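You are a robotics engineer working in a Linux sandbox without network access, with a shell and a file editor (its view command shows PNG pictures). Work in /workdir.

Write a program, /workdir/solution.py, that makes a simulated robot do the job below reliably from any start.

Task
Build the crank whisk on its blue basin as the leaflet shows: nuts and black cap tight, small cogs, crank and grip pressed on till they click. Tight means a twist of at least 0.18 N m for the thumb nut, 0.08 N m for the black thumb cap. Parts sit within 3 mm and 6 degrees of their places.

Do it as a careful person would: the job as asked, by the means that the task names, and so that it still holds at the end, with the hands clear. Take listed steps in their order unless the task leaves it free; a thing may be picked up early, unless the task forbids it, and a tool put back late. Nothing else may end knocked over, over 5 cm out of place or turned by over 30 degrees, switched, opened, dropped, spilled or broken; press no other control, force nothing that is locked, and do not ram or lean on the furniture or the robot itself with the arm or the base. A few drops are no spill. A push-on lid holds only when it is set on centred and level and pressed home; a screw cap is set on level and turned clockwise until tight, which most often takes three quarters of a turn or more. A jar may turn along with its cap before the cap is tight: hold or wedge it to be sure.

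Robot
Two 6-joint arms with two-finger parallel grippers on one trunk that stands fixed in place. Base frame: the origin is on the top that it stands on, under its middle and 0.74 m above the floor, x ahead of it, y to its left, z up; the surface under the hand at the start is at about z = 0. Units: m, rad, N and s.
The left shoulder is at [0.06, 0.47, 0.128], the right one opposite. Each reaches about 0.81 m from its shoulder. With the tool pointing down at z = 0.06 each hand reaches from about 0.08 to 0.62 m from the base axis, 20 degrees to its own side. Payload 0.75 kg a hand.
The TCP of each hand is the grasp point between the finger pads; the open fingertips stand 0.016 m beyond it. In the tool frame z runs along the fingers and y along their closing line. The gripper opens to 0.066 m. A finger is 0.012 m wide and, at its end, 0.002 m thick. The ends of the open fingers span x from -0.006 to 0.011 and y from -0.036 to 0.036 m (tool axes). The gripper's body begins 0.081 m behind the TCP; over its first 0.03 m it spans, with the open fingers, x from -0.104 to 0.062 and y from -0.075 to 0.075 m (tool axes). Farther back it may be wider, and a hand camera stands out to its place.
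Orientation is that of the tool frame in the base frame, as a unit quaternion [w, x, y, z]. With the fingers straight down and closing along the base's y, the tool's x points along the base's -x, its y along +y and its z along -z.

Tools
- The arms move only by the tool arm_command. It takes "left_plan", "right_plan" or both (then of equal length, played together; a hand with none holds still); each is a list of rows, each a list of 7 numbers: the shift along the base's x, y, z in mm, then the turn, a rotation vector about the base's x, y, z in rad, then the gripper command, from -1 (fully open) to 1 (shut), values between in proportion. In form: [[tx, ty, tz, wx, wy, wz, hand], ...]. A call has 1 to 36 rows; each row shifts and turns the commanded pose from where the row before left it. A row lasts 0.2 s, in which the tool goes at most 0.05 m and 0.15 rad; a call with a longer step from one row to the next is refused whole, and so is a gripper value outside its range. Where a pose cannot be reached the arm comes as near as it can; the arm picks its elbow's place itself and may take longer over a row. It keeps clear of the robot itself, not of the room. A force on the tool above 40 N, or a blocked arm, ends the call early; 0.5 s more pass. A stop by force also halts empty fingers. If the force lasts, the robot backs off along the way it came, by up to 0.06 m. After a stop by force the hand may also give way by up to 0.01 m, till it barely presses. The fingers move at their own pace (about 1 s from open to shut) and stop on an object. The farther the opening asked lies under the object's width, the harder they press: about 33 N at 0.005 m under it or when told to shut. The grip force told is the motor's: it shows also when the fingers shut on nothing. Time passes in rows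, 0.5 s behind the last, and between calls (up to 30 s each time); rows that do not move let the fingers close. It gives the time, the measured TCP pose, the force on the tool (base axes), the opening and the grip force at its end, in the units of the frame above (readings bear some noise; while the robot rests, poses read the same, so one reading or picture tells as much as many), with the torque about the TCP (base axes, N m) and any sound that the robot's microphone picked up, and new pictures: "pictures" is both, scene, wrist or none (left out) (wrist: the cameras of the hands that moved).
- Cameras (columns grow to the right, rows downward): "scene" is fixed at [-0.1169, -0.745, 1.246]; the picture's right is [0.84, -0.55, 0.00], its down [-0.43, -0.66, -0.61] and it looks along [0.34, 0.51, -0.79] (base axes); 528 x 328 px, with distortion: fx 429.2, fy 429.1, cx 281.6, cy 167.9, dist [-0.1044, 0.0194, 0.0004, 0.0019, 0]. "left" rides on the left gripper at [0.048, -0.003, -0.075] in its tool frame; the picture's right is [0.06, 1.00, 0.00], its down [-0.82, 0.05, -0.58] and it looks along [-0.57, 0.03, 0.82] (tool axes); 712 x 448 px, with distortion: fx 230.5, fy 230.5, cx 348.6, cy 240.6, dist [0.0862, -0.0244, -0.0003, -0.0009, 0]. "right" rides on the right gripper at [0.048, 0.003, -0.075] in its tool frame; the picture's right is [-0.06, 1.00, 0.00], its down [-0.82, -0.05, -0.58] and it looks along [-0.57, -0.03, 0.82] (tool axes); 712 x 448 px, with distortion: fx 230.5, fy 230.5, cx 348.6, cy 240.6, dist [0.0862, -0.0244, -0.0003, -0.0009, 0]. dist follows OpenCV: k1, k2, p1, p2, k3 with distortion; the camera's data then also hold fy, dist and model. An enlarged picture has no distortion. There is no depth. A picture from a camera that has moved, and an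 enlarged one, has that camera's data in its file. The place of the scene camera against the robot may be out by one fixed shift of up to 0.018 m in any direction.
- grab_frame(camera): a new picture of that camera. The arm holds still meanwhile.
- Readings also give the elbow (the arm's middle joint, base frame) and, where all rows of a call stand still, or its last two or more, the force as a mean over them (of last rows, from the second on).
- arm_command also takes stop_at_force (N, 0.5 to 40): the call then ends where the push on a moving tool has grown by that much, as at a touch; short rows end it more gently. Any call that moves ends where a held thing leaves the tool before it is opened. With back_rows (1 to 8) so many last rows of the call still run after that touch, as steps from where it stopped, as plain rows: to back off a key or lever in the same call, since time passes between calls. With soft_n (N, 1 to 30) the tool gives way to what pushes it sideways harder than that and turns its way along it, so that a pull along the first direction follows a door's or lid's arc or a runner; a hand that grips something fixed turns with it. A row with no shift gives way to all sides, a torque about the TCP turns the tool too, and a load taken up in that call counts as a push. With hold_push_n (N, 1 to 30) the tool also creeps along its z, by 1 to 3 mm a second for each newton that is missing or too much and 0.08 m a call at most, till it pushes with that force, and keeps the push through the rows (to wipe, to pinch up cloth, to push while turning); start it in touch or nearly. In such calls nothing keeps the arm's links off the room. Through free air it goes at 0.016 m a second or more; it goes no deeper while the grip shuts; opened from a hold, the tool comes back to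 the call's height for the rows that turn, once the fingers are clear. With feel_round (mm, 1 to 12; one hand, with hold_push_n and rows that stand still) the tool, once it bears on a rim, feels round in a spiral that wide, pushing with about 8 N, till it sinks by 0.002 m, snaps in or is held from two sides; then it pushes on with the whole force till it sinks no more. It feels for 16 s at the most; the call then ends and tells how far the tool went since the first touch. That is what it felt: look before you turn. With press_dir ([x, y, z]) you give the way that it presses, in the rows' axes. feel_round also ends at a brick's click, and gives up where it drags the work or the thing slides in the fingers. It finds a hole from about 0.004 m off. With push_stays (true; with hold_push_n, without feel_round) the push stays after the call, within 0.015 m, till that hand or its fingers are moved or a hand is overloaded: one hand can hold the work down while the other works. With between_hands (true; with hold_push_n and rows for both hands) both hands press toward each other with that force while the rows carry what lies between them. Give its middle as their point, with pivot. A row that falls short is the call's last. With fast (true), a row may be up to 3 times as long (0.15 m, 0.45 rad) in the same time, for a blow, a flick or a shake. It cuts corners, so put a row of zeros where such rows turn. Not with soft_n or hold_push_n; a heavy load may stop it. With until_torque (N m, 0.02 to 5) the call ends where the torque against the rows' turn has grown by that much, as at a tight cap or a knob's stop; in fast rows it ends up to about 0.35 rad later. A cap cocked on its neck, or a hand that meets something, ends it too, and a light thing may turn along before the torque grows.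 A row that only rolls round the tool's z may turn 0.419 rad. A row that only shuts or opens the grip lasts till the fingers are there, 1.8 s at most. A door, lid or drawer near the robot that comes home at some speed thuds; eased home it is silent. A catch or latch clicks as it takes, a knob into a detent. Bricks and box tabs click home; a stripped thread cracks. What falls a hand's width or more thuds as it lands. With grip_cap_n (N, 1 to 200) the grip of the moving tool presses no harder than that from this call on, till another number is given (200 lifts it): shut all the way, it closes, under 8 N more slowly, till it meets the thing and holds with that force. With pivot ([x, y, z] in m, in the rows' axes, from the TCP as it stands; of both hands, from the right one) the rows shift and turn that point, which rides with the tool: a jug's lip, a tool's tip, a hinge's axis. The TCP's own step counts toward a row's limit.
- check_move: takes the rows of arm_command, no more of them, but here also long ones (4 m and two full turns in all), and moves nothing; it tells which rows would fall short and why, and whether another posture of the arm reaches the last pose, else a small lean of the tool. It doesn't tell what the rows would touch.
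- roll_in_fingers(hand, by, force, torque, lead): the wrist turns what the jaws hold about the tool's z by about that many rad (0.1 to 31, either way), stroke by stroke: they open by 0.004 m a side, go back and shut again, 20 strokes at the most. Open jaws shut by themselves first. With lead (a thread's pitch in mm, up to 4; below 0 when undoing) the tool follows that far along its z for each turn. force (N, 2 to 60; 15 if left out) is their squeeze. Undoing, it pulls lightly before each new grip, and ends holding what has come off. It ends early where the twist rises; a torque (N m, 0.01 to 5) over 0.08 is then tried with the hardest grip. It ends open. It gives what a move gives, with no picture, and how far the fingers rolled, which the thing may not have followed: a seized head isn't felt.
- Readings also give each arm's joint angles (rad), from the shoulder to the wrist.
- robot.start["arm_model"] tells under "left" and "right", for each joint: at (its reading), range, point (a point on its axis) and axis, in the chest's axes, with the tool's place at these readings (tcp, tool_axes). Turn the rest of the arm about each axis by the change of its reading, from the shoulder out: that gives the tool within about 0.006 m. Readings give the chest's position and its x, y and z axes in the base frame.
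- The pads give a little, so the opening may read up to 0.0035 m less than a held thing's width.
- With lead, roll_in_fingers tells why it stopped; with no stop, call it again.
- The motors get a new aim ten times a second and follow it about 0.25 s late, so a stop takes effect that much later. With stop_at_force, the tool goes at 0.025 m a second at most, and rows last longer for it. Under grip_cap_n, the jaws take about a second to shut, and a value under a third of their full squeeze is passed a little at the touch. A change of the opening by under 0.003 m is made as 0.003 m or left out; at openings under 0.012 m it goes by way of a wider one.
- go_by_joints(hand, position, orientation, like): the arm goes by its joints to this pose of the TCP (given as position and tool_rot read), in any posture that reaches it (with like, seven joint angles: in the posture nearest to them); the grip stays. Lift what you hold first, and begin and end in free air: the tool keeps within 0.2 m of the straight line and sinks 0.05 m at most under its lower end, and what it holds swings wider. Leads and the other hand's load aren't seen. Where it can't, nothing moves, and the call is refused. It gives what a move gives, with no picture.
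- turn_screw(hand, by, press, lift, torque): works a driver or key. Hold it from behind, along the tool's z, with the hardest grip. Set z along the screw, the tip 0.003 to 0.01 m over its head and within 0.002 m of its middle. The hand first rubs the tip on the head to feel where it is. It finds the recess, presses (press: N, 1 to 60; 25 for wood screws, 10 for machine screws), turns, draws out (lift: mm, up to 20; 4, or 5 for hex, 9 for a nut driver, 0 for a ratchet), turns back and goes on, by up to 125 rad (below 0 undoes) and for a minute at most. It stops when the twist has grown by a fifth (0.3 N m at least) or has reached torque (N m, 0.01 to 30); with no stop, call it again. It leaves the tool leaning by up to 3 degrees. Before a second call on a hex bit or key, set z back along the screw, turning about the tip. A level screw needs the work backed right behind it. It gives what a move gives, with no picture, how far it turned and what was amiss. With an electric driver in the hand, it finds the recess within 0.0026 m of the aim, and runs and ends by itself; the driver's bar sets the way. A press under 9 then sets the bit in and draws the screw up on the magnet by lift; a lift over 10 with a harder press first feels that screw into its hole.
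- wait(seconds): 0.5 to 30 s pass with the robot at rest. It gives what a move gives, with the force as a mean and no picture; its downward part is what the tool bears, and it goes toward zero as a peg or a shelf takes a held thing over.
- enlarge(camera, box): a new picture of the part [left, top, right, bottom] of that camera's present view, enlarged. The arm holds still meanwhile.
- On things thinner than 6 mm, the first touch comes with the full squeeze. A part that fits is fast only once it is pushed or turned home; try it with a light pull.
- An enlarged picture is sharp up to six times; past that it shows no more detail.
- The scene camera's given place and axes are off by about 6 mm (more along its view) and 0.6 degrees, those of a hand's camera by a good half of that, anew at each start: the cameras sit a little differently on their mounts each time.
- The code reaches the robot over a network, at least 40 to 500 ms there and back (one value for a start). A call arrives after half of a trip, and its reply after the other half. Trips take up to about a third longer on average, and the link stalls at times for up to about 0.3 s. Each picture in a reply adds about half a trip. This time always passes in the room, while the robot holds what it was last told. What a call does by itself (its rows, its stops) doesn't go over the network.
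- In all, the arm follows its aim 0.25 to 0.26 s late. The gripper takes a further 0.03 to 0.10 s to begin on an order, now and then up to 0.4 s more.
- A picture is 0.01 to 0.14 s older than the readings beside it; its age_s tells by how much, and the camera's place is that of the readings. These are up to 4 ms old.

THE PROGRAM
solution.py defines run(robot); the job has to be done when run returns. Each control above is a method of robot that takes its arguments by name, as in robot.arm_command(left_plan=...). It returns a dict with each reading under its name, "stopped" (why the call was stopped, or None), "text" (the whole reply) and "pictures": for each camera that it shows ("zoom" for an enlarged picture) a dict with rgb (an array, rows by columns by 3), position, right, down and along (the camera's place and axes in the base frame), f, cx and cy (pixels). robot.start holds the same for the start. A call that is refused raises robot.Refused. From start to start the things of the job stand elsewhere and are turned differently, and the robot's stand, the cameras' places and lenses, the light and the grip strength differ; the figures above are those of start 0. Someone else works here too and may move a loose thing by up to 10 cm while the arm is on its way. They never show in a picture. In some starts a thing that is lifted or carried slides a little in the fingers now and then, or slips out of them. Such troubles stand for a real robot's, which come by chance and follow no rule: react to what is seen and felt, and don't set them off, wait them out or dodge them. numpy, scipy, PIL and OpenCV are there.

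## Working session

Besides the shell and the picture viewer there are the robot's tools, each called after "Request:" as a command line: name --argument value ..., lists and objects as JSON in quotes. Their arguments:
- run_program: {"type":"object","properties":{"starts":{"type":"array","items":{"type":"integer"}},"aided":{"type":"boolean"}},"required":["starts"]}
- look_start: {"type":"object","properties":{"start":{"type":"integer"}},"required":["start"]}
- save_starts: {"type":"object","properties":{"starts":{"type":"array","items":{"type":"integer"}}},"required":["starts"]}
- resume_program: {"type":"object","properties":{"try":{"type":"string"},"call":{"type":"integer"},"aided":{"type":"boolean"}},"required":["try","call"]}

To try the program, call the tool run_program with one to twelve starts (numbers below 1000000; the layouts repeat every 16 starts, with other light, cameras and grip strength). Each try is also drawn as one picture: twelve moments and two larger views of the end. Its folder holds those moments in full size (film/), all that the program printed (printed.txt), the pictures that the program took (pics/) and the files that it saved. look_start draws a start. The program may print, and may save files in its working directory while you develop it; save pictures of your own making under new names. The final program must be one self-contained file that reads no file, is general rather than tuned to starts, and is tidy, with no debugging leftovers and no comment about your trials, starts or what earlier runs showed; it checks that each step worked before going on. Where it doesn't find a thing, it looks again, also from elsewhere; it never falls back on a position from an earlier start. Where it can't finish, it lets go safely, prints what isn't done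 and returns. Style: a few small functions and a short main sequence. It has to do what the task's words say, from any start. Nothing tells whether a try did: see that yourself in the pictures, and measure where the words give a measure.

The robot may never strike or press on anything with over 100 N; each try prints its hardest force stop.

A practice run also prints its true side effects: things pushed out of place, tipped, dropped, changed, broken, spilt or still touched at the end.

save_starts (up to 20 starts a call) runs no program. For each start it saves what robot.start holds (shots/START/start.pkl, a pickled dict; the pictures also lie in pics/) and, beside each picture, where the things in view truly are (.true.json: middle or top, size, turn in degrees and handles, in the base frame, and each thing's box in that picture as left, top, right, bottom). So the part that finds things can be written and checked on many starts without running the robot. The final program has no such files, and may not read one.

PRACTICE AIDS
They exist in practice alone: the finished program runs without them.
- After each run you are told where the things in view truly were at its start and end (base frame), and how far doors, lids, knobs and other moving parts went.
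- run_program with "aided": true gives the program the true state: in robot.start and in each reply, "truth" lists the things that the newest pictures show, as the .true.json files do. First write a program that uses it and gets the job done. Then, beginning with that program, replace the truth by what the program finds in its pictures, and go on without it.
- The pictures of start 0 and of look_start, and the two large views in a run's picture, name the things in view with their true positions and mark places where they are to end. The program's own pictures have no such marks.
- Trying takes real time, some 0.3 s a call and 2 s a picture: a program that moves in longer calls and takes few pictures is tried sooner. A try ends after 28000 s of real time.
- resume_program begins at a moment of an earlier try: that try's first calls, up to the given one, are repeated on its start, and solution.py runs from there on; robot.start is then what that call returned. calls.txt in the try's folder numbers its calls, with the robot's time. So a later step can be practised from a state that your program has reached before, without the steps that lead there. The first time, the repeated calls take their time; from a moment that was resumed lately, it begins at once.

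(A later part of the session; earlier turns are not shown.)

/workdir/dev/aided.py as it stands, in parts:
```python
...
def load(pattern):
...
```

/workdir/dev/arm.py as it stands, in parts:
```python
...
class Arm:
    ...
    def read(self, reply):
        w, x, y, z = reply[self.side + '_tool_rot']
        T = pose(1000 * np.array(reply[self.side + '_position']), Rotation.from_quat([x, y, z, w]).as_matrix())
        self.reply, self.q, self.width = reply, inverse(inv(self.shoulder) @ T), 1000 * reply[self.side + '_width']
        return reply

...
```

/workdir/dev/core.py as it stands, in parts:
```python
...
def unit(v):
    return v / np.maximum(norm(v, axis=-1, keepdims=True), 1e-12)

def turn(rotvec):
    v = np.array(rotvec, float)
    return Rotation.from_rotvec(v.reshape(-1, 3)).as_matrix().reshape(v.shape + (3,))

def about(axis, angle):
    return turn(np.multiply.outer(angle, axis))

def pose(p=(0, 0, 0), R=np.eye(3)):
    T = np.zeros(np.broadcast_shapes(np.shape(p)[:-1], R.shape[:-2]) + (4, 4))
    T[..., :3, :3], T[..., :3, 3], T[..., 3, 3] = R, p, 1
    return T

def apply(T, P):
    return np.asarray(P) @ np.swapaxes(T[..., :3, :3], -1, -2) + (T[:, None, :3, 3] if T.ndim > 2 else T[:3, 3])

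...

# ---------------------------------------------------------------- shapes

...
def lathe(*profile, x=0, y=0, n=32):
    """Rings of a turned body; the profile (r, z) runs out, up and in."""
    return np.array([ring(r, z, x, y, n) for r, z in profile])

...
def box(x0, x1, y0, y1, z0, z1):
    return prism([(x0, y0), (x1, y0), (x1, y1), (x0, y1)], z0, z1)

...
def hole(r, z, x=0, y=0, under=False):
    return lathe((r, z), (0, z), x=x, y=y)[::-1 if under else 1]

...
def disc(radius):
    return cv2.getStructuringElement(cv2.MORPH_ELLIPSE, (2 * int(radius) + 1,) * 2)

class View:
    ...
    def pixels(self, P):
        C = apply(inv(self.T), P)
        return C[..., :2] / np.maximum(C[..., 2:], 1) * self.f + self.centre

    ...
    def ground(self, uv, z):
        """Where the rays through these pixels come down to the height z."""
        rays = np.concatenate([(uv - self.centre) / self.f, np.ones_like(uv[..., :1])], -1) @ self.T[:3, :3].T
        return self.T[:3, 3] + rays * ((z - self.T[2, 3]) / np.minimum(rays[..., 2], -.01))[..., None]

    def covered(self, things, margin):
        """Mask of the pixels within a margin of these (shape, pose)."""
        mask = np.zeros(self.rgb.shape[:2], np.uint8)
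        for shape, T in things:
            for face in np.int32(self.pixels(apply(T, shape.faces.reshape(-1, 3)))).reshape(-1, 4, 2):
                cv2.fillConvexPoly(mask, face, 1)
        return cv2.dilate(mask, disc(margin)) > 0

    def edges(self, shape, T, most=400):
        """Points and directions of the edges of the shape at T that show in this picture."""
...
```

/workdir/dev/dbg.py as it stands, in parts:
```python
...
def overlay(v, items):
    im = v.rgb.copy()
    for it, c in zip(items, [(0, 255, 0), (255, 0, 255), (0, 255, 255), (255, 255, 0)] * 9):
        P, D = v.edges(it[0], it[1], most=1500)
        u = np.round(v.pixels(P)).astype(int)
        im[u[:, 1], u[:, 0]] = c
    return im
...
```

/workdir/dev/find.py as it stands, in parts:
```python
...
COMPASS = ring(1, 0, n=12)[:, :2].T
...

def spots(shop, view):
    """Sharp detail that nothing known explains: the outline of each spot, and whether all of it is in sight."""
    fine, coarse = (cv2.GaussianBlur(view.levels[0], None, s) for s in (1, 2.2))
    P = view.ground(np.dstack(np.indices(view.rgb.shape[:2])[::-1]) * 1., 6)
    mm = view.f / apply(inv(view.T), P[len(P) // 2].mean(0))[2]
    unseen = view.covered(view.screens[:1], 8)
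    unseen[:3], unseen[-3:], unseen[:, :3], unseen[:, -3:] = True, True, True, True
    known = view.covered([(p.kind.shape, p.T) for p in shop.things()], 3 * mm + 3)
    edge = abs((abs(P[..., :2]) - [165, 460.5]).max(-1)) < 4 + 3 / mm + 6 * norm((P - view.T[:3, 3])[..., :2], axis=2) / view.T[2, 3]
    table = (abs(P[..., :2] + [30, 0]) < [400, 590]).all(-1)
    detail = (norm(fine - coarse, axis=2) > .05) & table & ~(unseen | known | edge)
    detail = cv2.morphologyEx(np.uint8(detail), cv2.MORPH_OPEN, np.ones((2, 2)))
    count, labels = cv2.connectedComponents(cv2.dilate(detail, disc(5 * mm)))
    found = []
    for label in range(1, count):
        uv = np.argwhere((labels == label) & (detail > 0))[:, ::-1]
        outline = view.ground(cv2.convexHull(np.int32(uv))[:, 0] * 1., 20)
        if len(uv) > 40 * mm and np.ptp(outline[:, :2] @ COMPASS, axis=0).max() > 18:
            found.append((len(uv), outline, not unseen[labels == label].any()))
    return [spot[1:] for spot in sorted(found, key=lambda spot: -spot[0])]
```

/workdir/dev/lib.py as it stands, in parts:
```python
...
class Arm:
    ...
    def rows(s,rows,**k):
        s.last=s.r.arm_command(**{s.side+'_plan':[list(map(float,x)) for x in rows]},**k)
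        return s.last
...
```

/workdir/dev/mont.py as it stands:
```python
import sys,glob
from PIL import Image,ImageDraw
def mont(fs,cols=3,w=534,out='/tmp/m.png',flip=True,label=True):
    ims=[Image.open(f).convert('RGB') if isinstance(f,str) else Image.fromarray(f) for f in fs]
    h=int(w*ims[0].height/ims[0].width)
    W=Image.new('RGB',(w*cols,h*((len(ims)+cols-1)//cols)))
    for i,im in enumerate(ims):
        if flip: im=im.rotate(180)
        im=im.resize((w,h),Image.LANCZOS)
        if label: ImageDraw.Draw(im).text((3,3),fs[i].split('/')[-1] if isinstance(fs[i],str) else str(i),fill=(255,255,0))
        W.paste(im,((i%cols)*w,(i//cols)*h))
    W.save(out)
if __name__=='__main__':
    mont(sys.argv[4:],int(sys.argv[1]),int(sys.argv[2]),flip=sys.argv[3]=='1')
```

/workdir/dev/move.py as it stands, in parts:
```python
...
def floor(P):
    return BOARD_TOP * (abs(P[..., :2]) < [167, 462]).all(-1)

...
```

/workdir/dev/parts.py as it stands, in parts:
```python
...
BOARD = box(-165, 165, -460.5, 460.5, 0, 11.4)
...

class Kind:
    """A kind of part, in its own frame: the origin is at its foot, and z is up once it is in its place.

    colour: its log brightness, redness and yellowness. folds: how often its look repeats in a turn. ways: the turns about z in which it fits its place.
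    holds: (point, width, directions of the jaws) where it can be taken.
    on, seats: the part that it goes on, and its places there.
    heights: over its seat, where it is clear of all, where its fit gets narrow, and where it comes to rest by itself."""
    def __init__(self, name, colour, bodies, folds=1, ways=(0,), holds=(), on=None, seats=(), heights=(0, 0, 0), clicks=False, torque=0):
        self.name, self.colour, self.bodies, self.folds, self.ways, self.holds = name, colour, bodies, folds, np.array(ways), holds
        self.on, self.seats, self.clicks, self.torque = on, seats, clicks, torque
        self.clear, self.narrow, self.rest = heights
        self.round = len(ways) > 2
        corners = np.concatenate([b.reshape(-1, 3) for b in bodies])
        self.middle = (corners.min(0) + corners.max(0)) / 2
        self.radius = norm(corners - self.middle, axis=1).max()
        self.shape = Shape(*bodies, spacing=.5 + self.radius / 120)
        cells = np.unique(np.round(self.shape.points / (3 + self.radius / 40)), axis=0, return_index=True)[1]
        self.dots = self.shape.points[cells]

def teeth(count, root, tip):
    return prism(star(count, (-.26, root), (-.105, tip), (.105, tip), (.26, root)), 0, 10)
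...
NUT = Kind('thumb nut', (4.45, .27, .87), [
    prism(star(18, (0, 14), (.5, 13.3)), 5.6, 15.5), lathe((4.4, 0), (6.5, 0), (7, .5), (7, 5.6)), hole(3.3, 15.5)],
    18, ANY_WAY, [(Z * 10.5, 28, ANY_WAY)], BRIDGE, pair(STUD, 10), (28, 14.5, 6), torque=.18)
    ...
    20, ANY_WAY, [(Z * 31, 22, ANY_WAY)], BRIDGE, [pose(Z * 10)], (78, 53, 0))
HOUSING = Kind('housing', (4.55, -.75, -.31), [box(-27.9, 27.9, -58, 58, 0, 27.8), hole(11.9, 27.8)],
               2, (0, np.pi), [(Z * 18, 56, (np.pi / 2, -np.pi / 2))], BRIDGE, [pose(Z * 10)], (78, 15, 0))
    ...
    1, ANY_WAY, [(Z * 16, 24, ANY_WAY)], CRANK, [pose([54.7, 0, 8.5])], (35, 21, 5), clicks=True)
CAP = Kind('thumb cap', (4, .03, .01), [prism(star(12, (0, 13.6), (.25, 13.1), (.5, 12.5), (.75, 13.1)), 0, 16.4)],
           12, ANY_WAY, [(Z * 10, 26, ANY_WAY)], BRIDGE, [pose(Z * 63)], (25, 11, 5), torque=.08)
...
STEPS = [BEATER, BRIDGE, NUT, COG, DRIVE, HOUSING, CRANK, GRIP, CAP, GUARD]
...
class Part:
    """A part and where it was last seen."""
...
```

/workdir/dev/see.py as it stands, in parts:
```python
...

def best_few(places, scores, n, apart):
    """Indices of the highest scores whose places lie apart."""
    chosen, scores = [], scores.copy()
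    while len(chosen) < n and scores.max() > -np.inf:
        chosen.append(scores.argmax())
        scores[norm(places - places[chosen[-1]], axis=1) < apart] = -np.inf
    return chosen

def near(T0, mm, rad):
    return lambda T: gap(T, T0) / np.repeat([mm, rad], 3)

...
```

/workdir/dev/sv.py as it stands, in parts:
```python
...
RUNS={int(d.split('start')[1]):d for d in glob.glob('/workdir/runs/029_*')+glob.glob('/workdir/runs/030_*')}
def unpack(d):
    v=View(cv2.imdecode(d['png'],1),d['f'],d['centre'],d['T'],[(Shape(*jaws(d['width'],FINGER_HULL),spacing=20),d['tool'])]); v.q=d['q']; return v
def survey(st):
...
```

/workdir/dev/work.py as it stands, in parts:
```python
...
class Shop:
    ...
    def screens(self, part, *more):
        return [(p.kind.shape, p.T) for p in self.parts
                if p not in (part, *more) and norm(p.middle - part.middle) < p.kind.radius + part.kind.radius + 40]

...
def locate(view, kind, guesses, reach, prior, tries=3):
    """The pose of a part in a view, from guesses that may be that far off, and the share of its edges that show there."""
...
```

View /tmp/m.png

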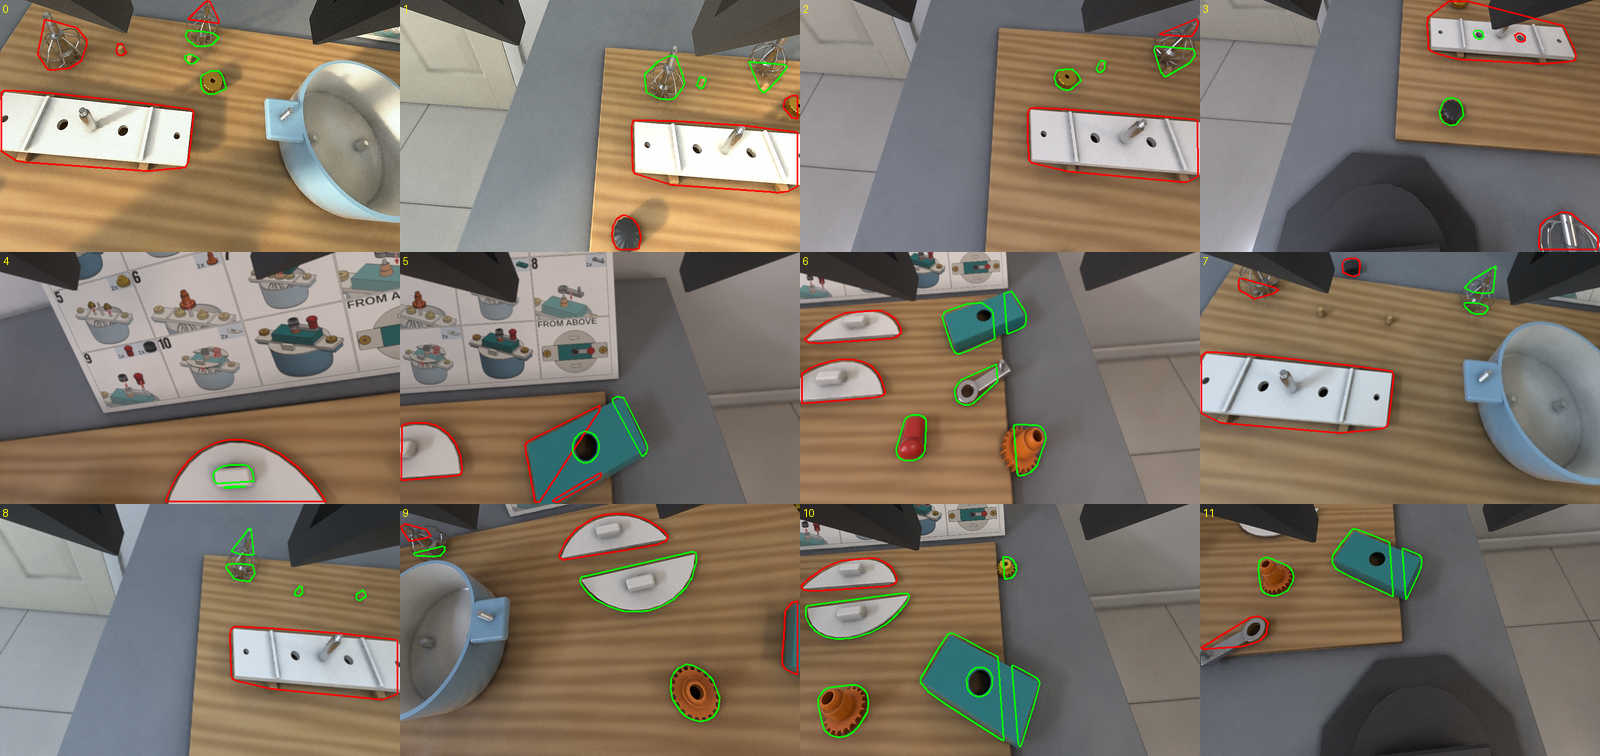

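```bash
cd /workdir && python - <<'EOF'
p='/workdir/dev/find.py'; s=open(p).read()
i=s.index('def spots')
s=s[:i]+'''def detail(view, P):
    """Where the picture is sharp, leaving out the board's edges. P: the point of the table in each pixel."""
    fine, coarse = (cv2.GaussianBlur(view.levels[0], None, s) for s in (1, 2.2))
    beyond = (abs(P[..., :2]) - BOARD.max((0, 1))[:2]).max(-1)
    (down, right), (dv, du) = np.gradient(fine, axis=(0, 1)), unit(np.dstack(np.gradient(beyond))).transpose(2, 0, 1)[..., None]
    return np.where(abs(beyond) < 14, norm(right * dv - down * du, axis=2) > .035, norm(fine - coarse, axis=2) > .05)

def spots(shop, view):
    """Detail that nothing known explains, the largest first: each spot's outline, and whether all of it is in sight."""
    P = view.ground(np.dstack(np.indices(view.rgb.shape[:2])[::-1]) * 1., 6)
    mm = view.f / apply(inv(view.T), P[len(P) // 2].mean(0))[2]
    unseen = view.covered(view.screens[:1], 8) | np.pad(np.zeros(np.subtract(P.shape[:2], 6), bool), 3, constant_values=True)
    known = view.covered([(p.kind.shape, p.T) for p in shop.things()], 3 * mm + 3)
    table = (abs(P[..., :2] + [30, 0]) < [400, 590]).all(-1)
    sharp = cv2.morphologyEx(np.uint8(detail(view, P) & table & ~unseen & ~known), cv2.MORPH_OPEN, np.ones((2, 2)))
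    labels = cv2.connectedComponents(cv2.dilate(sharp, disc(5 * mm)))[1]
    sizes, taken, found = np.bincount(labels[sharp > 0]), np.zeros_like(sharp), []
    for label in np.argsort(-sizes)[:(sizes > 40 * mm).sum()]:
        uv = cv2.convexHull(np.int32(np.argwhere((labels == label) & (sharp > 0))[:, ::-1]))[:, 0]
        outline = view.ground(uv * 1., 20)
        if np.ptp(outline[:, :2] @ COMPASS, axis=0).min() > 13 and not taken[uv[:, 1], uv[:, 0]].all():
            found.append((outline, not unseen[labels == label].any()))
        cv2.fillConvexPoly(taken, uv, 1)
    return found

def postures(kind):
    """The turns in which a part may lie about."""
    if kind.round:
        return np.r_[about(Y, np.array([0, np.pi])), (about(Z, ANY_WAY)[:, None] @ about(Y, np.radians([22, 45, 70, 90, 110]))).reshape(-1, 3, 3)]
    return (about(Z, ANY_WAY)[:, None] @ turn(np.pi / 2 * np.array([0 * X, X, -X, Y, -Y, 2 * Y]))).reshape(-1, 3, 3)

def tint(view, kind, uv):
    """How much these pixels have the colour of that kind."""
    colours = cv2.remap(view.levels[0], np.float32(uv[None]), None, cv2.INTER_NEAREST)[0]
    return np.exp(-.5 * (((colours - kind.colour) / [.45, .14, .24]) ** 2).sum(1)).mean()

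def resting(kind):
    def prior(T):
        dots = apply(T, kind.dots)
        return np.array([(dots[:, 2] - floor(dots)).min() / 3])
    return prior

def identify(view, outline):
    """The part that best explains a spot, and how well."""
    uv = view.pixels(outline)
    centre, span = (uv.min(0) + uv.max(0)) / 2, np.ptp(uv @ COMPASS, axis=0)
    inside, found = np.linspace(uv, centre, 9)[1:].reshape(-1, 2), [(0, None)]
    for kind in STEPS:
        if tint(view, kind, inside) < .08:
            continue
        R = postures(kind)
        dots = (kind.dots - kind.middle) @ np.swapaxes(R, 1, 2)
        height = floor(outline).max() - dots[..., 2].min(1)
        seen = view.pixels(view.ground(centre, height)[:, None] + dots)
        middles = view.ground(2 * centre - (seen.min(1) + seen.max(1)) / 2, height)
        misfit = abs(np.ptp(seen @ COMPASS, axis=1) - span).mean(1) * norm(middles[0] - view.T[:3, 3]) / view.f
        if misfit.min() < 8 + kind.radius / 2:
            guesses = pose(middles - R @ kind.middle, R)[np.argsort(misfit)[:40]]
            T, score = locate(view, kind, guesses, 5 + misfit.min(), resting(kind), 6)
            colour = tint(view, kind, view.pixels(apply(T, kind.shape.faces.mean(1))))
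            found.append((score + colour / 2, Part(kind, T)))
            found[-1][1].info = (round(score, 2), round(colour, 2), round(misfit.min(), 1))  # DEV
    identify.all = found  # DEV
    return max(found, key=lambda option: option[0])
'''
open(p,'w').write(s)
EOF
cat > /tmp/t4.py <<'EOF'
from sv import *
import time
ims=[]; rows=[]
for st in [int(a) for a in sys.argv[1:]] or sorted(RUNS):
    shop,data,things=survey(st); t0=time.time(); n=0
    Ri=inv(pickle.load(open(RUNS[st]+'/survey.pkl','rb'))['room'])
    for d in data:
        v=unpack(d)
        if d['tag']=='patch': S=spots(shop,v); pv=v; continue
        c=apply(Ri,np.array(d['t']['centre'])*1000); t=d['t']
        O=[o for o,w in S if w and cv2.pointPolygonTest(np.int32(pv.pixels(o)),tuple(map(float,pv.pixels(c))),True)>-8]
        if not O: continue
        n+=1; s,p=identify(v,O[0]); tilt=np.degrees(np.arccos(np.clip(p.T[2,2],-1,1))) if p else 0
        ok=p is not None and KNAME[p.kind.name]==t['name'] and norm(p.middle-c)<7 and abs(tilt-t['tilt'])<10
        second=sorted([0]+[f[0] for f in identify.all])[-2]
        rows.append((NAMES[t['name']],ok,s,second))
        if not ok or s-second<.15:
            print(st,d['k'],NAMES[t['name']],t['tilt'],'OK' if ok else 'BAD',p and (p.middle-c).round(),round(tilt),[(f[1].kind.name[-5:],*map(float,f[1].info)) for f in identify.all[1:]])
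            if not ok: ims.append(overlay(v,[(p.kind.shape,p.T)] if p else []))
    print(st,n,round(time.time()-t0,1),end='; ')
for k in NAMES.values():
    r=np.array([x[1:] for x in rows if x[0]==k],float)
    if len(r): print(k,len(r),int(r[:,0].sum()),'min',r[r[:,0]>0,1].min().round(2),'med',np.median(r[:,1]).round(2),'second',r[:,2].max().round(2))
if ims: mont(ims[:16],4,400)
EOF
dev/py /tmp/t4.py
```

```text
16 7 cog 0 BAD [ 1.  1. -7.] 179 [('b nut', 0.29, 0.33, 3.4), ('l cog', 0.69, 0.6, 0.9)]
16 8 housing 0 BAD [2. 1. 1.] 179 [('using', 0.91, 0.39, 5.1)]
16 9 housing 0 BAD [ 3. -0. -1.] 177 [('using', 0.73, 0.89, 26.8)]
16 9 cog 0 BAD [ -7. -99.   1.] 177 [('using', 0.79, 0.68, 26.8)]
16 18 11.2; 17 1 beater 0 BAD [-0. -3. -0.] 19 [('eater', 0.32, 0.47, 3.2), ('crank', 0.34, 0.4, 16.3), ('guard', 0.27, 0.15, 8.7)]
17 3 beater 0 BAD [ 25. -11. -35.] 105 [('eater', 0.44, 0.58, 2.2), ('crank', 0.42, 0.55, 19.8), ('guard', 0.31, 0.19, 11.8)]
17 4 cap 0 BAD [-13.   2.  -6.] 1 [('eater', 0.11, 0.25, 25.0), ('crank', 0.18, 0.24, 8.2), ('b cap', 0.76, 0.55, 3.1), ('guard', 0.4, 0.38, 38.1)]
17 8 housing 0 BAD [ 1. -0.  0.] 180 [('using', 0.9, 0.42, 3.8)]
17 14 10.3; 18 0 cap 0 BAD [-1. -0.  4.] 41 [('eater', 0.14, 0.35, 28.0), ('crank', 0.23, 0.12, 8.9), ('b cap', 0.5, 0.76, 2.1)]
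18 1 beater 0 BAD [ -0.  23. -37.] 84 [('eater', 0.29, 0.5, 2.7), ('crank', 0.43, 0.27, 18.2), ('guard', 0.27, 0.16, 5.7)]
18 2 beater 0 BAD [7. 6. 0.] 2 [('eater', 0.28, 0.61, 2.9), ('crank', 0.34, 0.37, 17.4), ('guard', 0.26, 0.17, 10.1)]
18 5 nut 0 BAD [ 3. -0. -2.] 15 [('eater', 0.15, 0.25, 23.8), ('b nut', 0.68, 0.71, 6.2), ('l cog', 0.22, 0.45, 4.0), ('b cap', 0.43, 0.05, 4.7)]
18 11 crank 27 BAD [  5.   2. -17.] 169 [('eater', 0.14, 0.37, 8.3), ('ridge', 0.24, 0.07, 61.9), ('crank', 0.5, 0.68, 0.8), ('guard', 0.25, 0.43, 6.4)]
18 18 14.5; 19 9 housing 0 BAD [ 4. -0.  0.] 179 [('using', 0.87, 0.91, 4.1)]
19 14 9.7; 20 1 beater 0 BAD [ 21.  16. -38.] 101 [('eater', 0.28, 0.61, 1.4), ('crank', 0.37, 0.45, 20.6), ('guard', 0.23, 0.2, 7.1)]
20 8 housing 15 BAD [  5.  -2. -13.] 13 [('b cap', 0.39, 0.23, 0.5)]
20 9 housing 15 BAD [ 0. -1.  1.] 165 [('using', 0.89, 0.8, 6.7)]
20 9 crank 0 BAD [ -4.  -3. -10.] 179 [('eater', 0.13, 0.33, 10.0), ('crank', 0.56, 0.49, 2.3), ('guard', 0.18, 0.31, 26.9)]
20 16 10.3; 21 2 cap 85 BAD [ 0. -1.  0.] 96 [('eater', 0.12, 0.37, 34.9), ('crank', 0.29, 0.24, 23.8), ('b cap', 0.59, 0.64, 3.3)]
21 9 housing 0 BAD [1. 0. 1.] 180 [('using', 0.91, 0.35, 3.0)]
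21 9 cog 0 BAD [-2.  1.  7.] 1 [('eater', 0.18, 0.27, 13.1), ('b nut', 0.44, 0.44, 14.6), ('l cog', 0.71, 0.62, 12.3)]
21 10 housing 0 BAD [2. 0. 1.] 180 [('using', 0.87, 0.69, 8.8)]
21 20 14.6; 22 6 grip 85 BAD [52. 27.  6.] 5 [('eater', 0.11, 0.2, 27.4), ('ridge', 0.28, 0.24, 13.3), ('guard', 0.67, 0.38, 16.4)]
22 9 housing 0 BAD [ 0. -0. -0.] 180 [('using', 0.89, 0.66, 3.6)]
22 13 10.5; 23 6 cog 0 BAD [-0. -1. -6.] 179 [('b nut', 0.27, 0.38, 3.5), ('l cog', 0.7, 0.55, 0.8)]
23 6 crank 0 BAD [  1.  -2. -13.] 169 [('eater', 0.14, 0.48, 13.0), ('crank', 0.62, 0.76, 2.1), ('guard', 0.24, 0.62, 7.4)]
23 8 housing 0 BAD [ 1. -1.  1.] 180 [('using', 0.91, 0.18, 4.1)]
23 9 housing 0 BAD [-0. -1.  2.] 176 [('using', 0.78, 0.89, 8.5)]
23 16 11.4; 24 2 beater 0 BAD [-1.  7. -1.] 22 [('eater', 0.26, 0.53, 2.4), ('crank', 0.25, 0.22, 20.7), ('guard', 0.24, 0.09, 7.9)]
24 3 beater 0 BAD [ 28.  -9. -38.] 110 [('eater', 0.36, 0.62, 3.2), ('crank', 0.35, 0.41, 14.2), ('guard', 0.24, 0.11, 15.0)]
24 4 cap 0 BAD [ 2. -2. -4.] 179 [('eater', 0.1, 0.48, 32.5), ('crank', 0.24, 0.23, 12.6), ('b cap', 0.7, 0.85, 3.2)]
24 15 10.2; 25 1 beater 0 BAD [ 10.  -8. -17.] 90 [('eater', 0.36, 0.56, 2.8), ('crank', 0.38, 0.53, 22.0), ('guard', 0.29, 0.44, 5.8)]
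25 9 housing 0 BAD [ 1. -0.  2.] 179 [('using', 0.9, 0.52, 3.7)]
25 11 crank 0 BAD [ 0.  1. -2.] 15 [('eater', 0.17, 0.41, 8.7), ('ridge', 0.18, 0.11, 68.2), ('crank', 0.56, 0.74, 1.5), ('guard', 0.26, 0.29, 10.4)]
25 11 grip 85 BAD [2. 1. 0.] 70 [('grip', 0.63, 0.43, 3.6)]
25 21 18.2; 26 1 beater 0 BAD [  1. -25. -43.] 93 [('eater', 0.25, 0.56, 2.4), ('crank', 0.4, 0.35, 13.8), ('guard', 0.27, 0.21, 10.3)]
26 1 beater 98 BAD [ 13. -13. -11.] 98 [('eater', 0.37, 0.71, 1.3), ('crank', 0.44, 0.75, 21.0), ('guard', 0.3, 0.25, 6.2)]
26 6 cog 0 BAD [ 1. -0.  0.] 23 [('b nut', 0.4, 0.38, 6.1), ('l cog', 0.41, 0.66, 3.3)]
26 15 10.8; 28 3 cap 0 BAD [-1.  0. -7.] 15 [('crank', 0.26, 0.28, 6.5), ('b cap', 0.83, 0.61, 0.8), ('guard', 0.17, 0.23, 34.5)]
28 9 housing 0 BAD [-0. -1.  2.] 179 [('using', 0.87, 0.45, 7.4)]
28 16 9.8; 29 1 beater 0 BAD [  8. -22. -32.] 115 [('eater', 0.34, 0.4, 4.3), ('crank', 0.39, 0.19, 19.4), ('guard', 0.2, 0.21, 15.8)]
29 11 cap 0 BAD [ 1.  1. -1.] 169 [('eater', 0.14, 0.37, 25.9), ('crank', 0.39, 0.25, 18.0), ('b cap', 0.65, 0.59, 3.2)]
29 12 8.0; 30 1 beater 98 BAD [-14.  15.  25.] 46 [('eater', 0.43, 0.64, 3.2), ('crank', 0.35, 0.52, 20.4), ('guard', 0.3, 0.22, 20.3)]
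30 5 cog 108 BAD [12.  0.  5.] 72 [('eater', 0.19, 0.41, 21.0), ('b nut', 0.3, 0.17, 9.6), ('l cog', 0.56, 0.18, 7.0), ('crank', 0.36, 0.18, 1.7)]
30 7 beater 98 BAD [-12. -16.  21.] 52 [('eater', 0.38, 0.67, 2.4), ('crank', 0.37, 0.59, 9.1), ('guard', 0.3, 0.51, 24.8)]
30 9 housing 0 BAD [ 2.  1. -0.] 177 [('using', 0.76, 0.88, 4.9)]
30 10 cog 90 BAD [-3. -3.  3.] 64 [('b nut', 0.36, 0.48, 7.5), ('l cog', 0.43, 0.52, 5.1), ('b cap', 0.39, 0.04, 5.9)]
30 11 drive 0 BAD [  8. -15.  -8.] 98 [('e cog', 0.27, 0.36, 10.0)]
30 15 9.1; 31 6 crank 0 BAD [  1.  -3. -12.] 170 [('eater', 0.16, 0.55, 12.0), ('crank', 0.63, 0.66, 2.1), ('guard', 0.21, 0.41, 9.6)]
31 12 7.6; 43 5 nut 0 BAD [ 3. -1. -2.] 12 [('b nut', 0.84, 0.76, 3.4), ('l cog', 0.21, 0.45, 1.4)]
43 9 housing 0 BAD [ 0. -0. -0.] 180 [('using', 0.95, 0.34, 8.4)]
43 11 cog 0 BAD [-31. -28.  44.] 26 [('eater', 0.18, 0.17, 6.2)]
43 11 cog 0 BAD [  9. -26.  38.] 42 [('eater', 0.19, 0.21, 6.2)]
43 11 crank 0 BAD [  2.  -1. -12.] 163 [('eater', 0.17, 0.6, 13.0), ('ridge', 0.37, 0.08, 61.9), ('crank', 0.62, 0.71, 1.6), ('guard', 0.22, 0.46, 11.9)]
43 14 9.3; beater 33 20 min 0.82 med 0.92 second 0.79
guard 24 24 min 1.01 med 1.15 second 0.72
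drive 23 22 min 0.91 med 1.05 second 0.35
housing 17 2 min 0.93 med 1.12 second 0.0
cog 47 38 min 0.88 med 1.02 second 0.72
nut 43 41 min 0.78 med 1.18 second 0.68
crank 19 13 min 0.74 med 1.01 second 0.65
cap 22 16 min 0.85 med 1.09 second 0.59
grip 21 19 min 0.94 med 1.04 second 0.4
```

View /tmp/m.png

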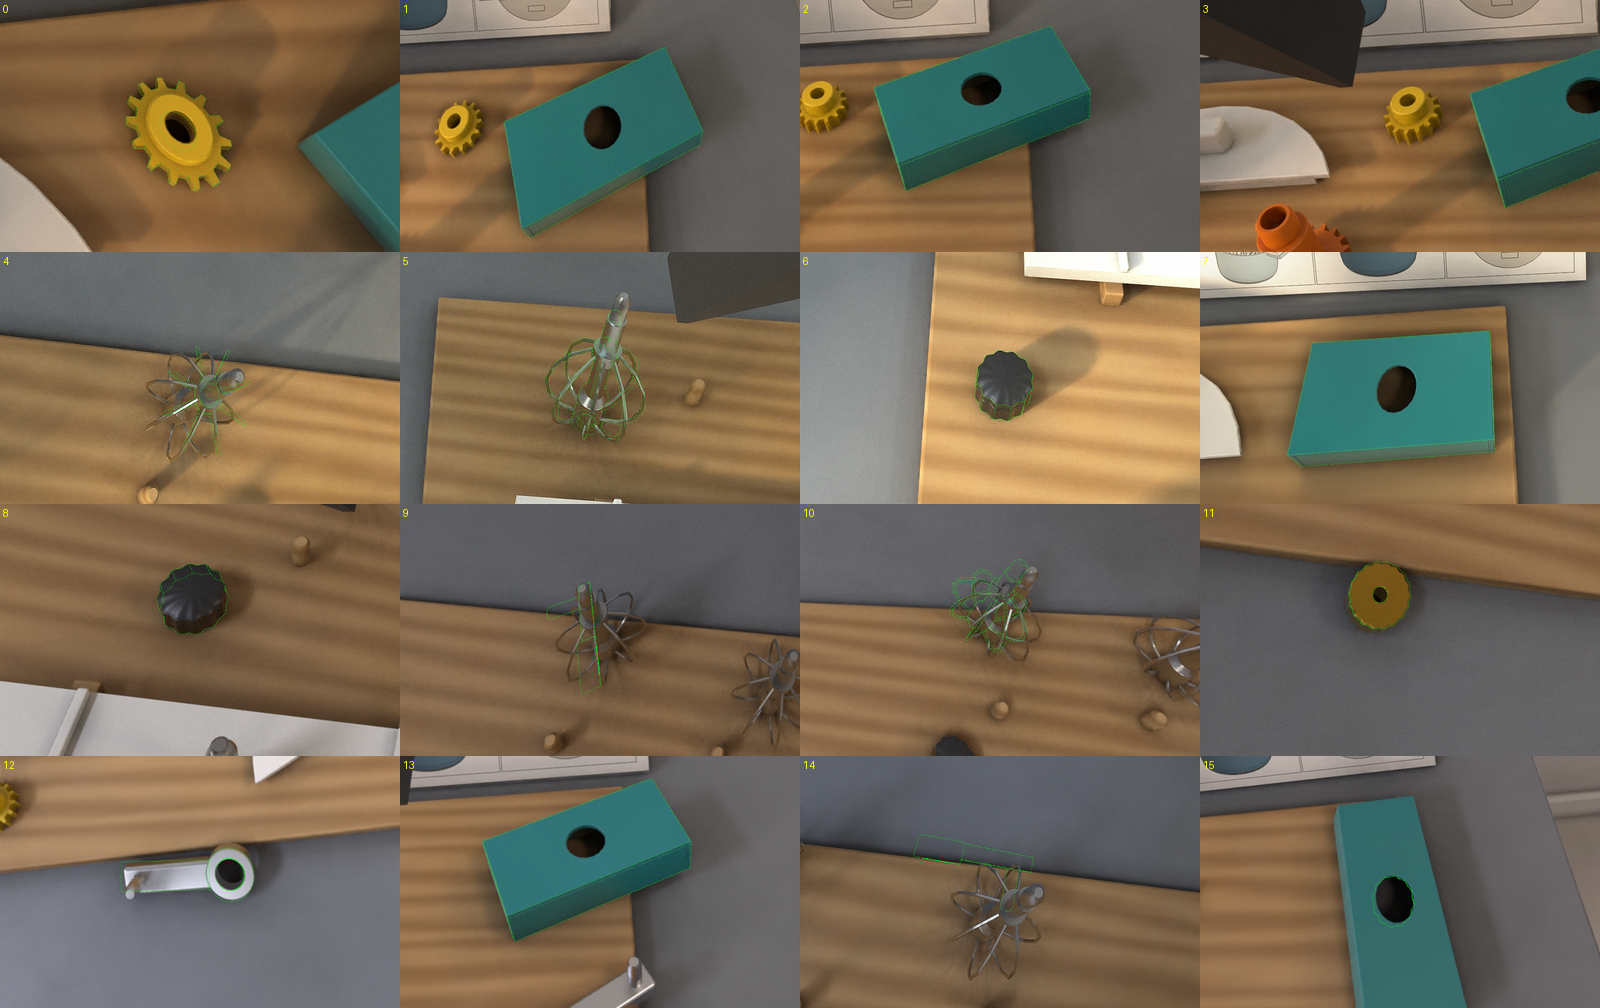

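```bash
cd /workdir && python - <<'EOF'
p='/workdir/dev/parts.py'; s=open(p).read()
s=s.replace('''        self.dots = self.shape.points[cells]
''','''        self.dots = self.shape.points[cells]
        self.postures = stable_turns(corners - self.dots.mean(0), self.round)
''')
s=s.replace('''class Kind:''','''def stable_turns(corners, is_round):
    """The turns in which a body with these corners, counted from its weight's middle, lies still on a level top."""
    planes = ConvexHull(corners).equations
    down, height = planes[:, :3], planes[:, 3]
    down = down[(-height[:, None] * down @ down.T + height).max(1) < .03]
    tilts = np.arccos(np.clip(-down[:, 2], -1, 1))
    kinds = np.c_[tilts, down[:, :2] * (not is_round)]
    first = best_few(kinds, -tilts, 9, .2)
    return turn(unit(np.cross(Z, down[first]) + 1e-6 * Y) * tilts[first, None])

class Kind:''')
s=s.replace("lathe((4.4, 0), (6.5, 0), (7, .5), (7, 5.6)), hole(3.3, 15.5)]","lathe((3.3, 0), (6.5, 0), (7, .5), (7, 5.6)), hole(3.3, 15.5)]")
s=s.replace("(.75, 13.1)), 0, 16.4)]","(.75, 13.1)), 0, 16.4), hole(3.3, 0, under=True)]")
s=s.replace("hole(11.9, 27.8)]","hole(11.9, 27.8), box(-25, 25, -55, 55, 0, 1)[:2]]")
open(p,'w').write(s)
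p='/workdir/dev/see.py'; s=open(p).read()
i=s.index('def best_few'); j=s.index('def near(')
bf=s[i:j]; s=s[:i]+s[j:]; open(p,'w').write(s)
p='/workdir/dev/core.py'; s=open(p).read()
s=s.replace("# ---------------------------------------------------------------- shapes",bf+"# ---------------------------------------------------------------- shapes")
open(p,'w').write(s)

p='/workdir/dev/find.py'; s=open(p).read()
i=s.index('def postures'); 
s=s[:i]+'''def tint(view, kind, uv):
    """How much these pixels have the colour of that kind."""
    colours = cv2.remap(view.levels[0], np.float32(uv[None]), None, cv2.INTER_NEAREST)[0]
    return np.exp(-.5 * (((colours - kind.colour) / [.45, .14, .24]) ** 2).sum(1)).mean()

def explains(view, part, uv):
    """The share of the edges within the outline uv that are the part's."""
    strength = (np.array(np.gradient(view.levels[0], axis=(0, 1))) ** 2).sum((0, 3))
    weight = cv2.fillConvexPoly(np.zeros_like(strength), np.int32(uv), 1) * strength ** 2 / (strength ** 2 + .05 ** 4)
    own = np.zeros(weight.shape, np.uint8)
    own[tuple(np.int32(view.pixels(view.edges(part.kind.shape, part.T, 2000)[0])).T[::-1])] = 1
    return (weight * cv2.dilate(own, disc(3))).sum() / (weight.sum() + 1e-6)

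def guesses(view, kind, outline):
    """For each way in which the part may lie on that spot: how ill it fills the outline (mm), and its likeliest poses."""
    uv, level, leans = view.pixels(outline), floor(outline).max(), [0 * X]
    beyond = (abs(outline[:, :2]) - BOARD.max((0, 1))[:2]).max(0)
    if beyond.max() > -6 and (floor(outline * .97) > 0).any():
        axis = np.eye(3)[beyond.argmax()]
        leans = np.outer([0, .25, .5, .75, 1], np.cross(Z, axis * np.sign(outline.mean(0) @ axis)))
    for posture in kind.postures:
        for lean in leans:
            R = turn(lean) @ about(Z, np.radians(np.arange(0, 360, 8))) @ posture
            dots = (kind.dots - kind.middle) @ np.swapaxes(R, 1, 2)
            height = level * (not lean.any()) - dots[..., 2].min(1)
            centre = (uv.min(0) + uv.max(0)) / 2
            seen = view.pixels(view.ground(centre, height)[:, None] + dots)
            shift = centre - (seen.min(1) + seen.max(1)) / 2
            middles = view.ground(centre + shift, height)
            misfit = abs(((seen + shift[:, None]) @ COMPASS).max(1) - (uv @ COMPASS).max(0)).mean(1)
            best = np.argsort(misfit)[:10]
            yield misfit.min() * norm(middles[0] - view.T[:3, 3]) / view.f, pose(middles - R @ kind.middle, R)[best], len(leans) > 1

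def resting(kind, guess, loosely):
    """The prior of a part that lies on the table or the board, tilted like the guess."""
    def prior(T):
        dots = apply(T, kind.dots)
        return np.r_[(dots[:, 2] - floor(dots)).min() / 3, (T[2, :3] - guess[2, :3])[2 * kind.round:] / (.12 if loosely else .02),
                     kind.round * (norm(T[2, :2]) - norm(guess[2, :2])) / (.12 if loosely else .02)]
    return prior

def identify(view, outline):
    """The part that best explains a spot, and how well."""
    uv = view.pixels(outline)
    inside, found = np.linspace(uv, uv.mean(0), 9)[1:].reshape(-1, 2), [(0, None)]
    for kind in STEPS:
        ways = list(guesses(view, kind, outline)) if tint(view, kind, inside) > .08 else []
        for rank, (misfit, poses, loosely) in enumerate(sorted(ways, key=lambda way: way[0] - 5 * (way[1][0, 2, 2] > .99))[:5]):
            if misfit < 5 + kind.radius / 3:
                T, score = locate(view, kind, poses, 4 + 1.5 * misfit, resting(kind, poses[0], loosely))
                part = Part(kind, T)
                colour = tint(view, kind, view.pixels(apply(T, kind.shape.faces.mean(1))))
                found.append((score + explains(view, part, uv) + colour / 3 + T[2, 2] / 12, part))
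                part.info = (round(score, 2), round(explains(view, part, uv), 2), round(colour, 2), round(misfit, 1), round(np.degrees(np.arccos(np.clip(T[2, 2], -1, 1)))))  # DEV
    identify.all = found  # DEV
    return max(found, key=lambda option: option[0])
'''
open(p,'w').write(s)
p='/tmp/t4.py'; s=open(p).read()
s=s.replace("second=sorted([0]+[f[0] for f in identify.all])[-2]","second=max([0]+[f[0] for f in identify.all[1:] if f[1].kind is not p.kind or norm(f[1].T[:3,2]-p.T[:3,2])>.5])")
s=s.replace("for f in identify.all[1:]])\n            if not ok","for f in sorted(identify.all[1:],key=lambda f:-f[0])[:2]])\n            if not ok").replace("s-second<.15","s-second<.06")
s=s.replace("    print(st,n,round(time.time()-t0,1),end='; ')","    tt=round(time.time()-t0,1)")
s=s.replace("if not O: continue","if not O or norm((O[0].min(0)+O[0].max(0))/2-pv.ground(pv.pixels(c),20))>22: continue")
s+="print(tt)\n"
open(p,'w').write(s)
EOF
dev/py -c "
from find import *
for k in STEPS: print(k.name, np.degrees(np.arccos(k.postures[:,2,2].clip(-1,1))).round(), len(k.dots))"; dev/py /tmp/t4.py
```

```text
beater [  0. 107. 180.] 543
bridge [  0.  90.  90. 113. 113. 150. 150. 180.] 477
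thumb nut [  0.  37.  90. 180.] 222
small cog [  0.  90. 121. 180.] 294
drive cog [  0. 108. 180.] 574
housing [  0.  90.  90.  90.  90. 180.] 350
crank [  0.  90.  90.  90. 104. 140. 140. 164.] 294
grip [  0.  85. 168.] 358
thumb cap [  0.  90. 180.] 234
guard [  0.  83.  90. 135. 142. 180.] 576
17 4 cap 0 BAD [-13.   2.  -6.] 1 [('b cap', 0.75, 0.49000000953674316, 0.57, 2.1, 1.0), ('b cap', 0.67, 0.5099999904632568, 0.59, 2.1, 179.0)]
17 5 cog 37 BAD [ 5.  4. -3.] 144 [('l cog', 0.61, 0.5699999928474426, 0.53, 3.0, 144.0), ('l cog', 0.33, 0.6000000238418579, 0.52, 2.8, 84.0)]
18 11 crank 27 BAD [2. 0. 0.] 10 [('crank', 0.49, 0.5099999904632568, 0.61, 1.5, 10.0), ('crank', 0.48, 0.5600000023841858, 0.45, 1.1, 147.0)]
20 8 housing 15 BAD [ 5. -4. -9.] 87 [('b cap', 0.29, 0.550000011920929, 0.19, 1.0, 87.0), ('b cap', 0.41, 0.30000001192092896, 0.18, 0.4, 11.0)]
21 9 cog 0 BAD [-2.  1.  7.] 1 [('l cog', 0.71, 0.75, 0.62, 6.4, 1.0), ('l cog', 0.6, 0.6000000238418579, 0.56, 6.3, 178.0)]
22 9 drive 20 BAD [ 1. -5. -2.] 6 [('e cog', 0.27, 0.3499999940395355, 0.58, 12.1, 6.0), ('eater', 0.18, 0.5199999809265137, 0.35, 3.5, 107.0)]
23 10 cog 37 BAD [ 3. -2. -3.] 143 [('l cog', 0.62, 0.5699999928474426, 0.48, 4.0, 143.0), ('l cog', 0.3, 0.5099999904632568, 0.38, 3.6, 122.0)]
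23 11 cog 37 BAD [ 5. -1. -2.] 142 [('l cog', 0.64, 0.6600000262260437, 0.6, 2.5, 142.0), ('l cog', 0.64, 0.6499999761581421, 0.61, 2.4, 143.0)]
30 5 cog 108 BAD [15.  0.  7.] 46 [('l cog', 0.39, 0.550000011920929, 0.15, 3.5, 46.0), ('l cog', 0.25, 0.5799999833106995, 0.27, 4.0, 9.0)]
30 10 cog 90 BAD [-4.  7.  5.] 112 [('l cog', 0.45, 0.5600000023841858, 0.43, 2.6, 112.0), ('l cog', 0.27, 0.46000000834465027, 0.37, 2.9, 3.0)]
30 11 drive 0 BAD [  2. -15.  -6.] 91 [('e cog', 0.24, 0.3499999940395355, 0.34, 6.5, 91.0), ('e cog', 0.27, 0.3100000023841858, 0.35, 6.8, 101.0)]
31 11 cog 44 BAD [  4. -10.  13.] 49 [('l cog', 0.28, 0.5600000023841858, 0.57, 7.2, 49.0), ('l cog', 0.33, 0.44999998807907104, 0.58, 7.3, 21.0)]
43 5 nut 0 BAD [ 3. -1. -2.] 10 [('b nut', 0.82, 0.5899999737739563, 0.76, 1.9, 10.0), ('b nut', 0.82, 0.5899999737739563, 0.76, 1.6, 15.0)]
beater 33 33 min 1.31 med 1.74 second 1.37
guard 24 24 min 1.56 med 1.86 second 1.56
drive 23 21 min 1.56 med 1.8 second 0.97
housing 16 15 min 1.4 med 1.67 second 1.35
cog 44 37 min 1.68 med 1.81 second 1.5
nut 43 42 min 1.09 med 1.76 second 1.55
crank 18 17 min 1.58 med 1.73 second 1.43
cap 22 21 min 1.23 med 1.55 second 1.53
grip 20 20 min 1.09 med 1.38 second 1.01
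20.5
```

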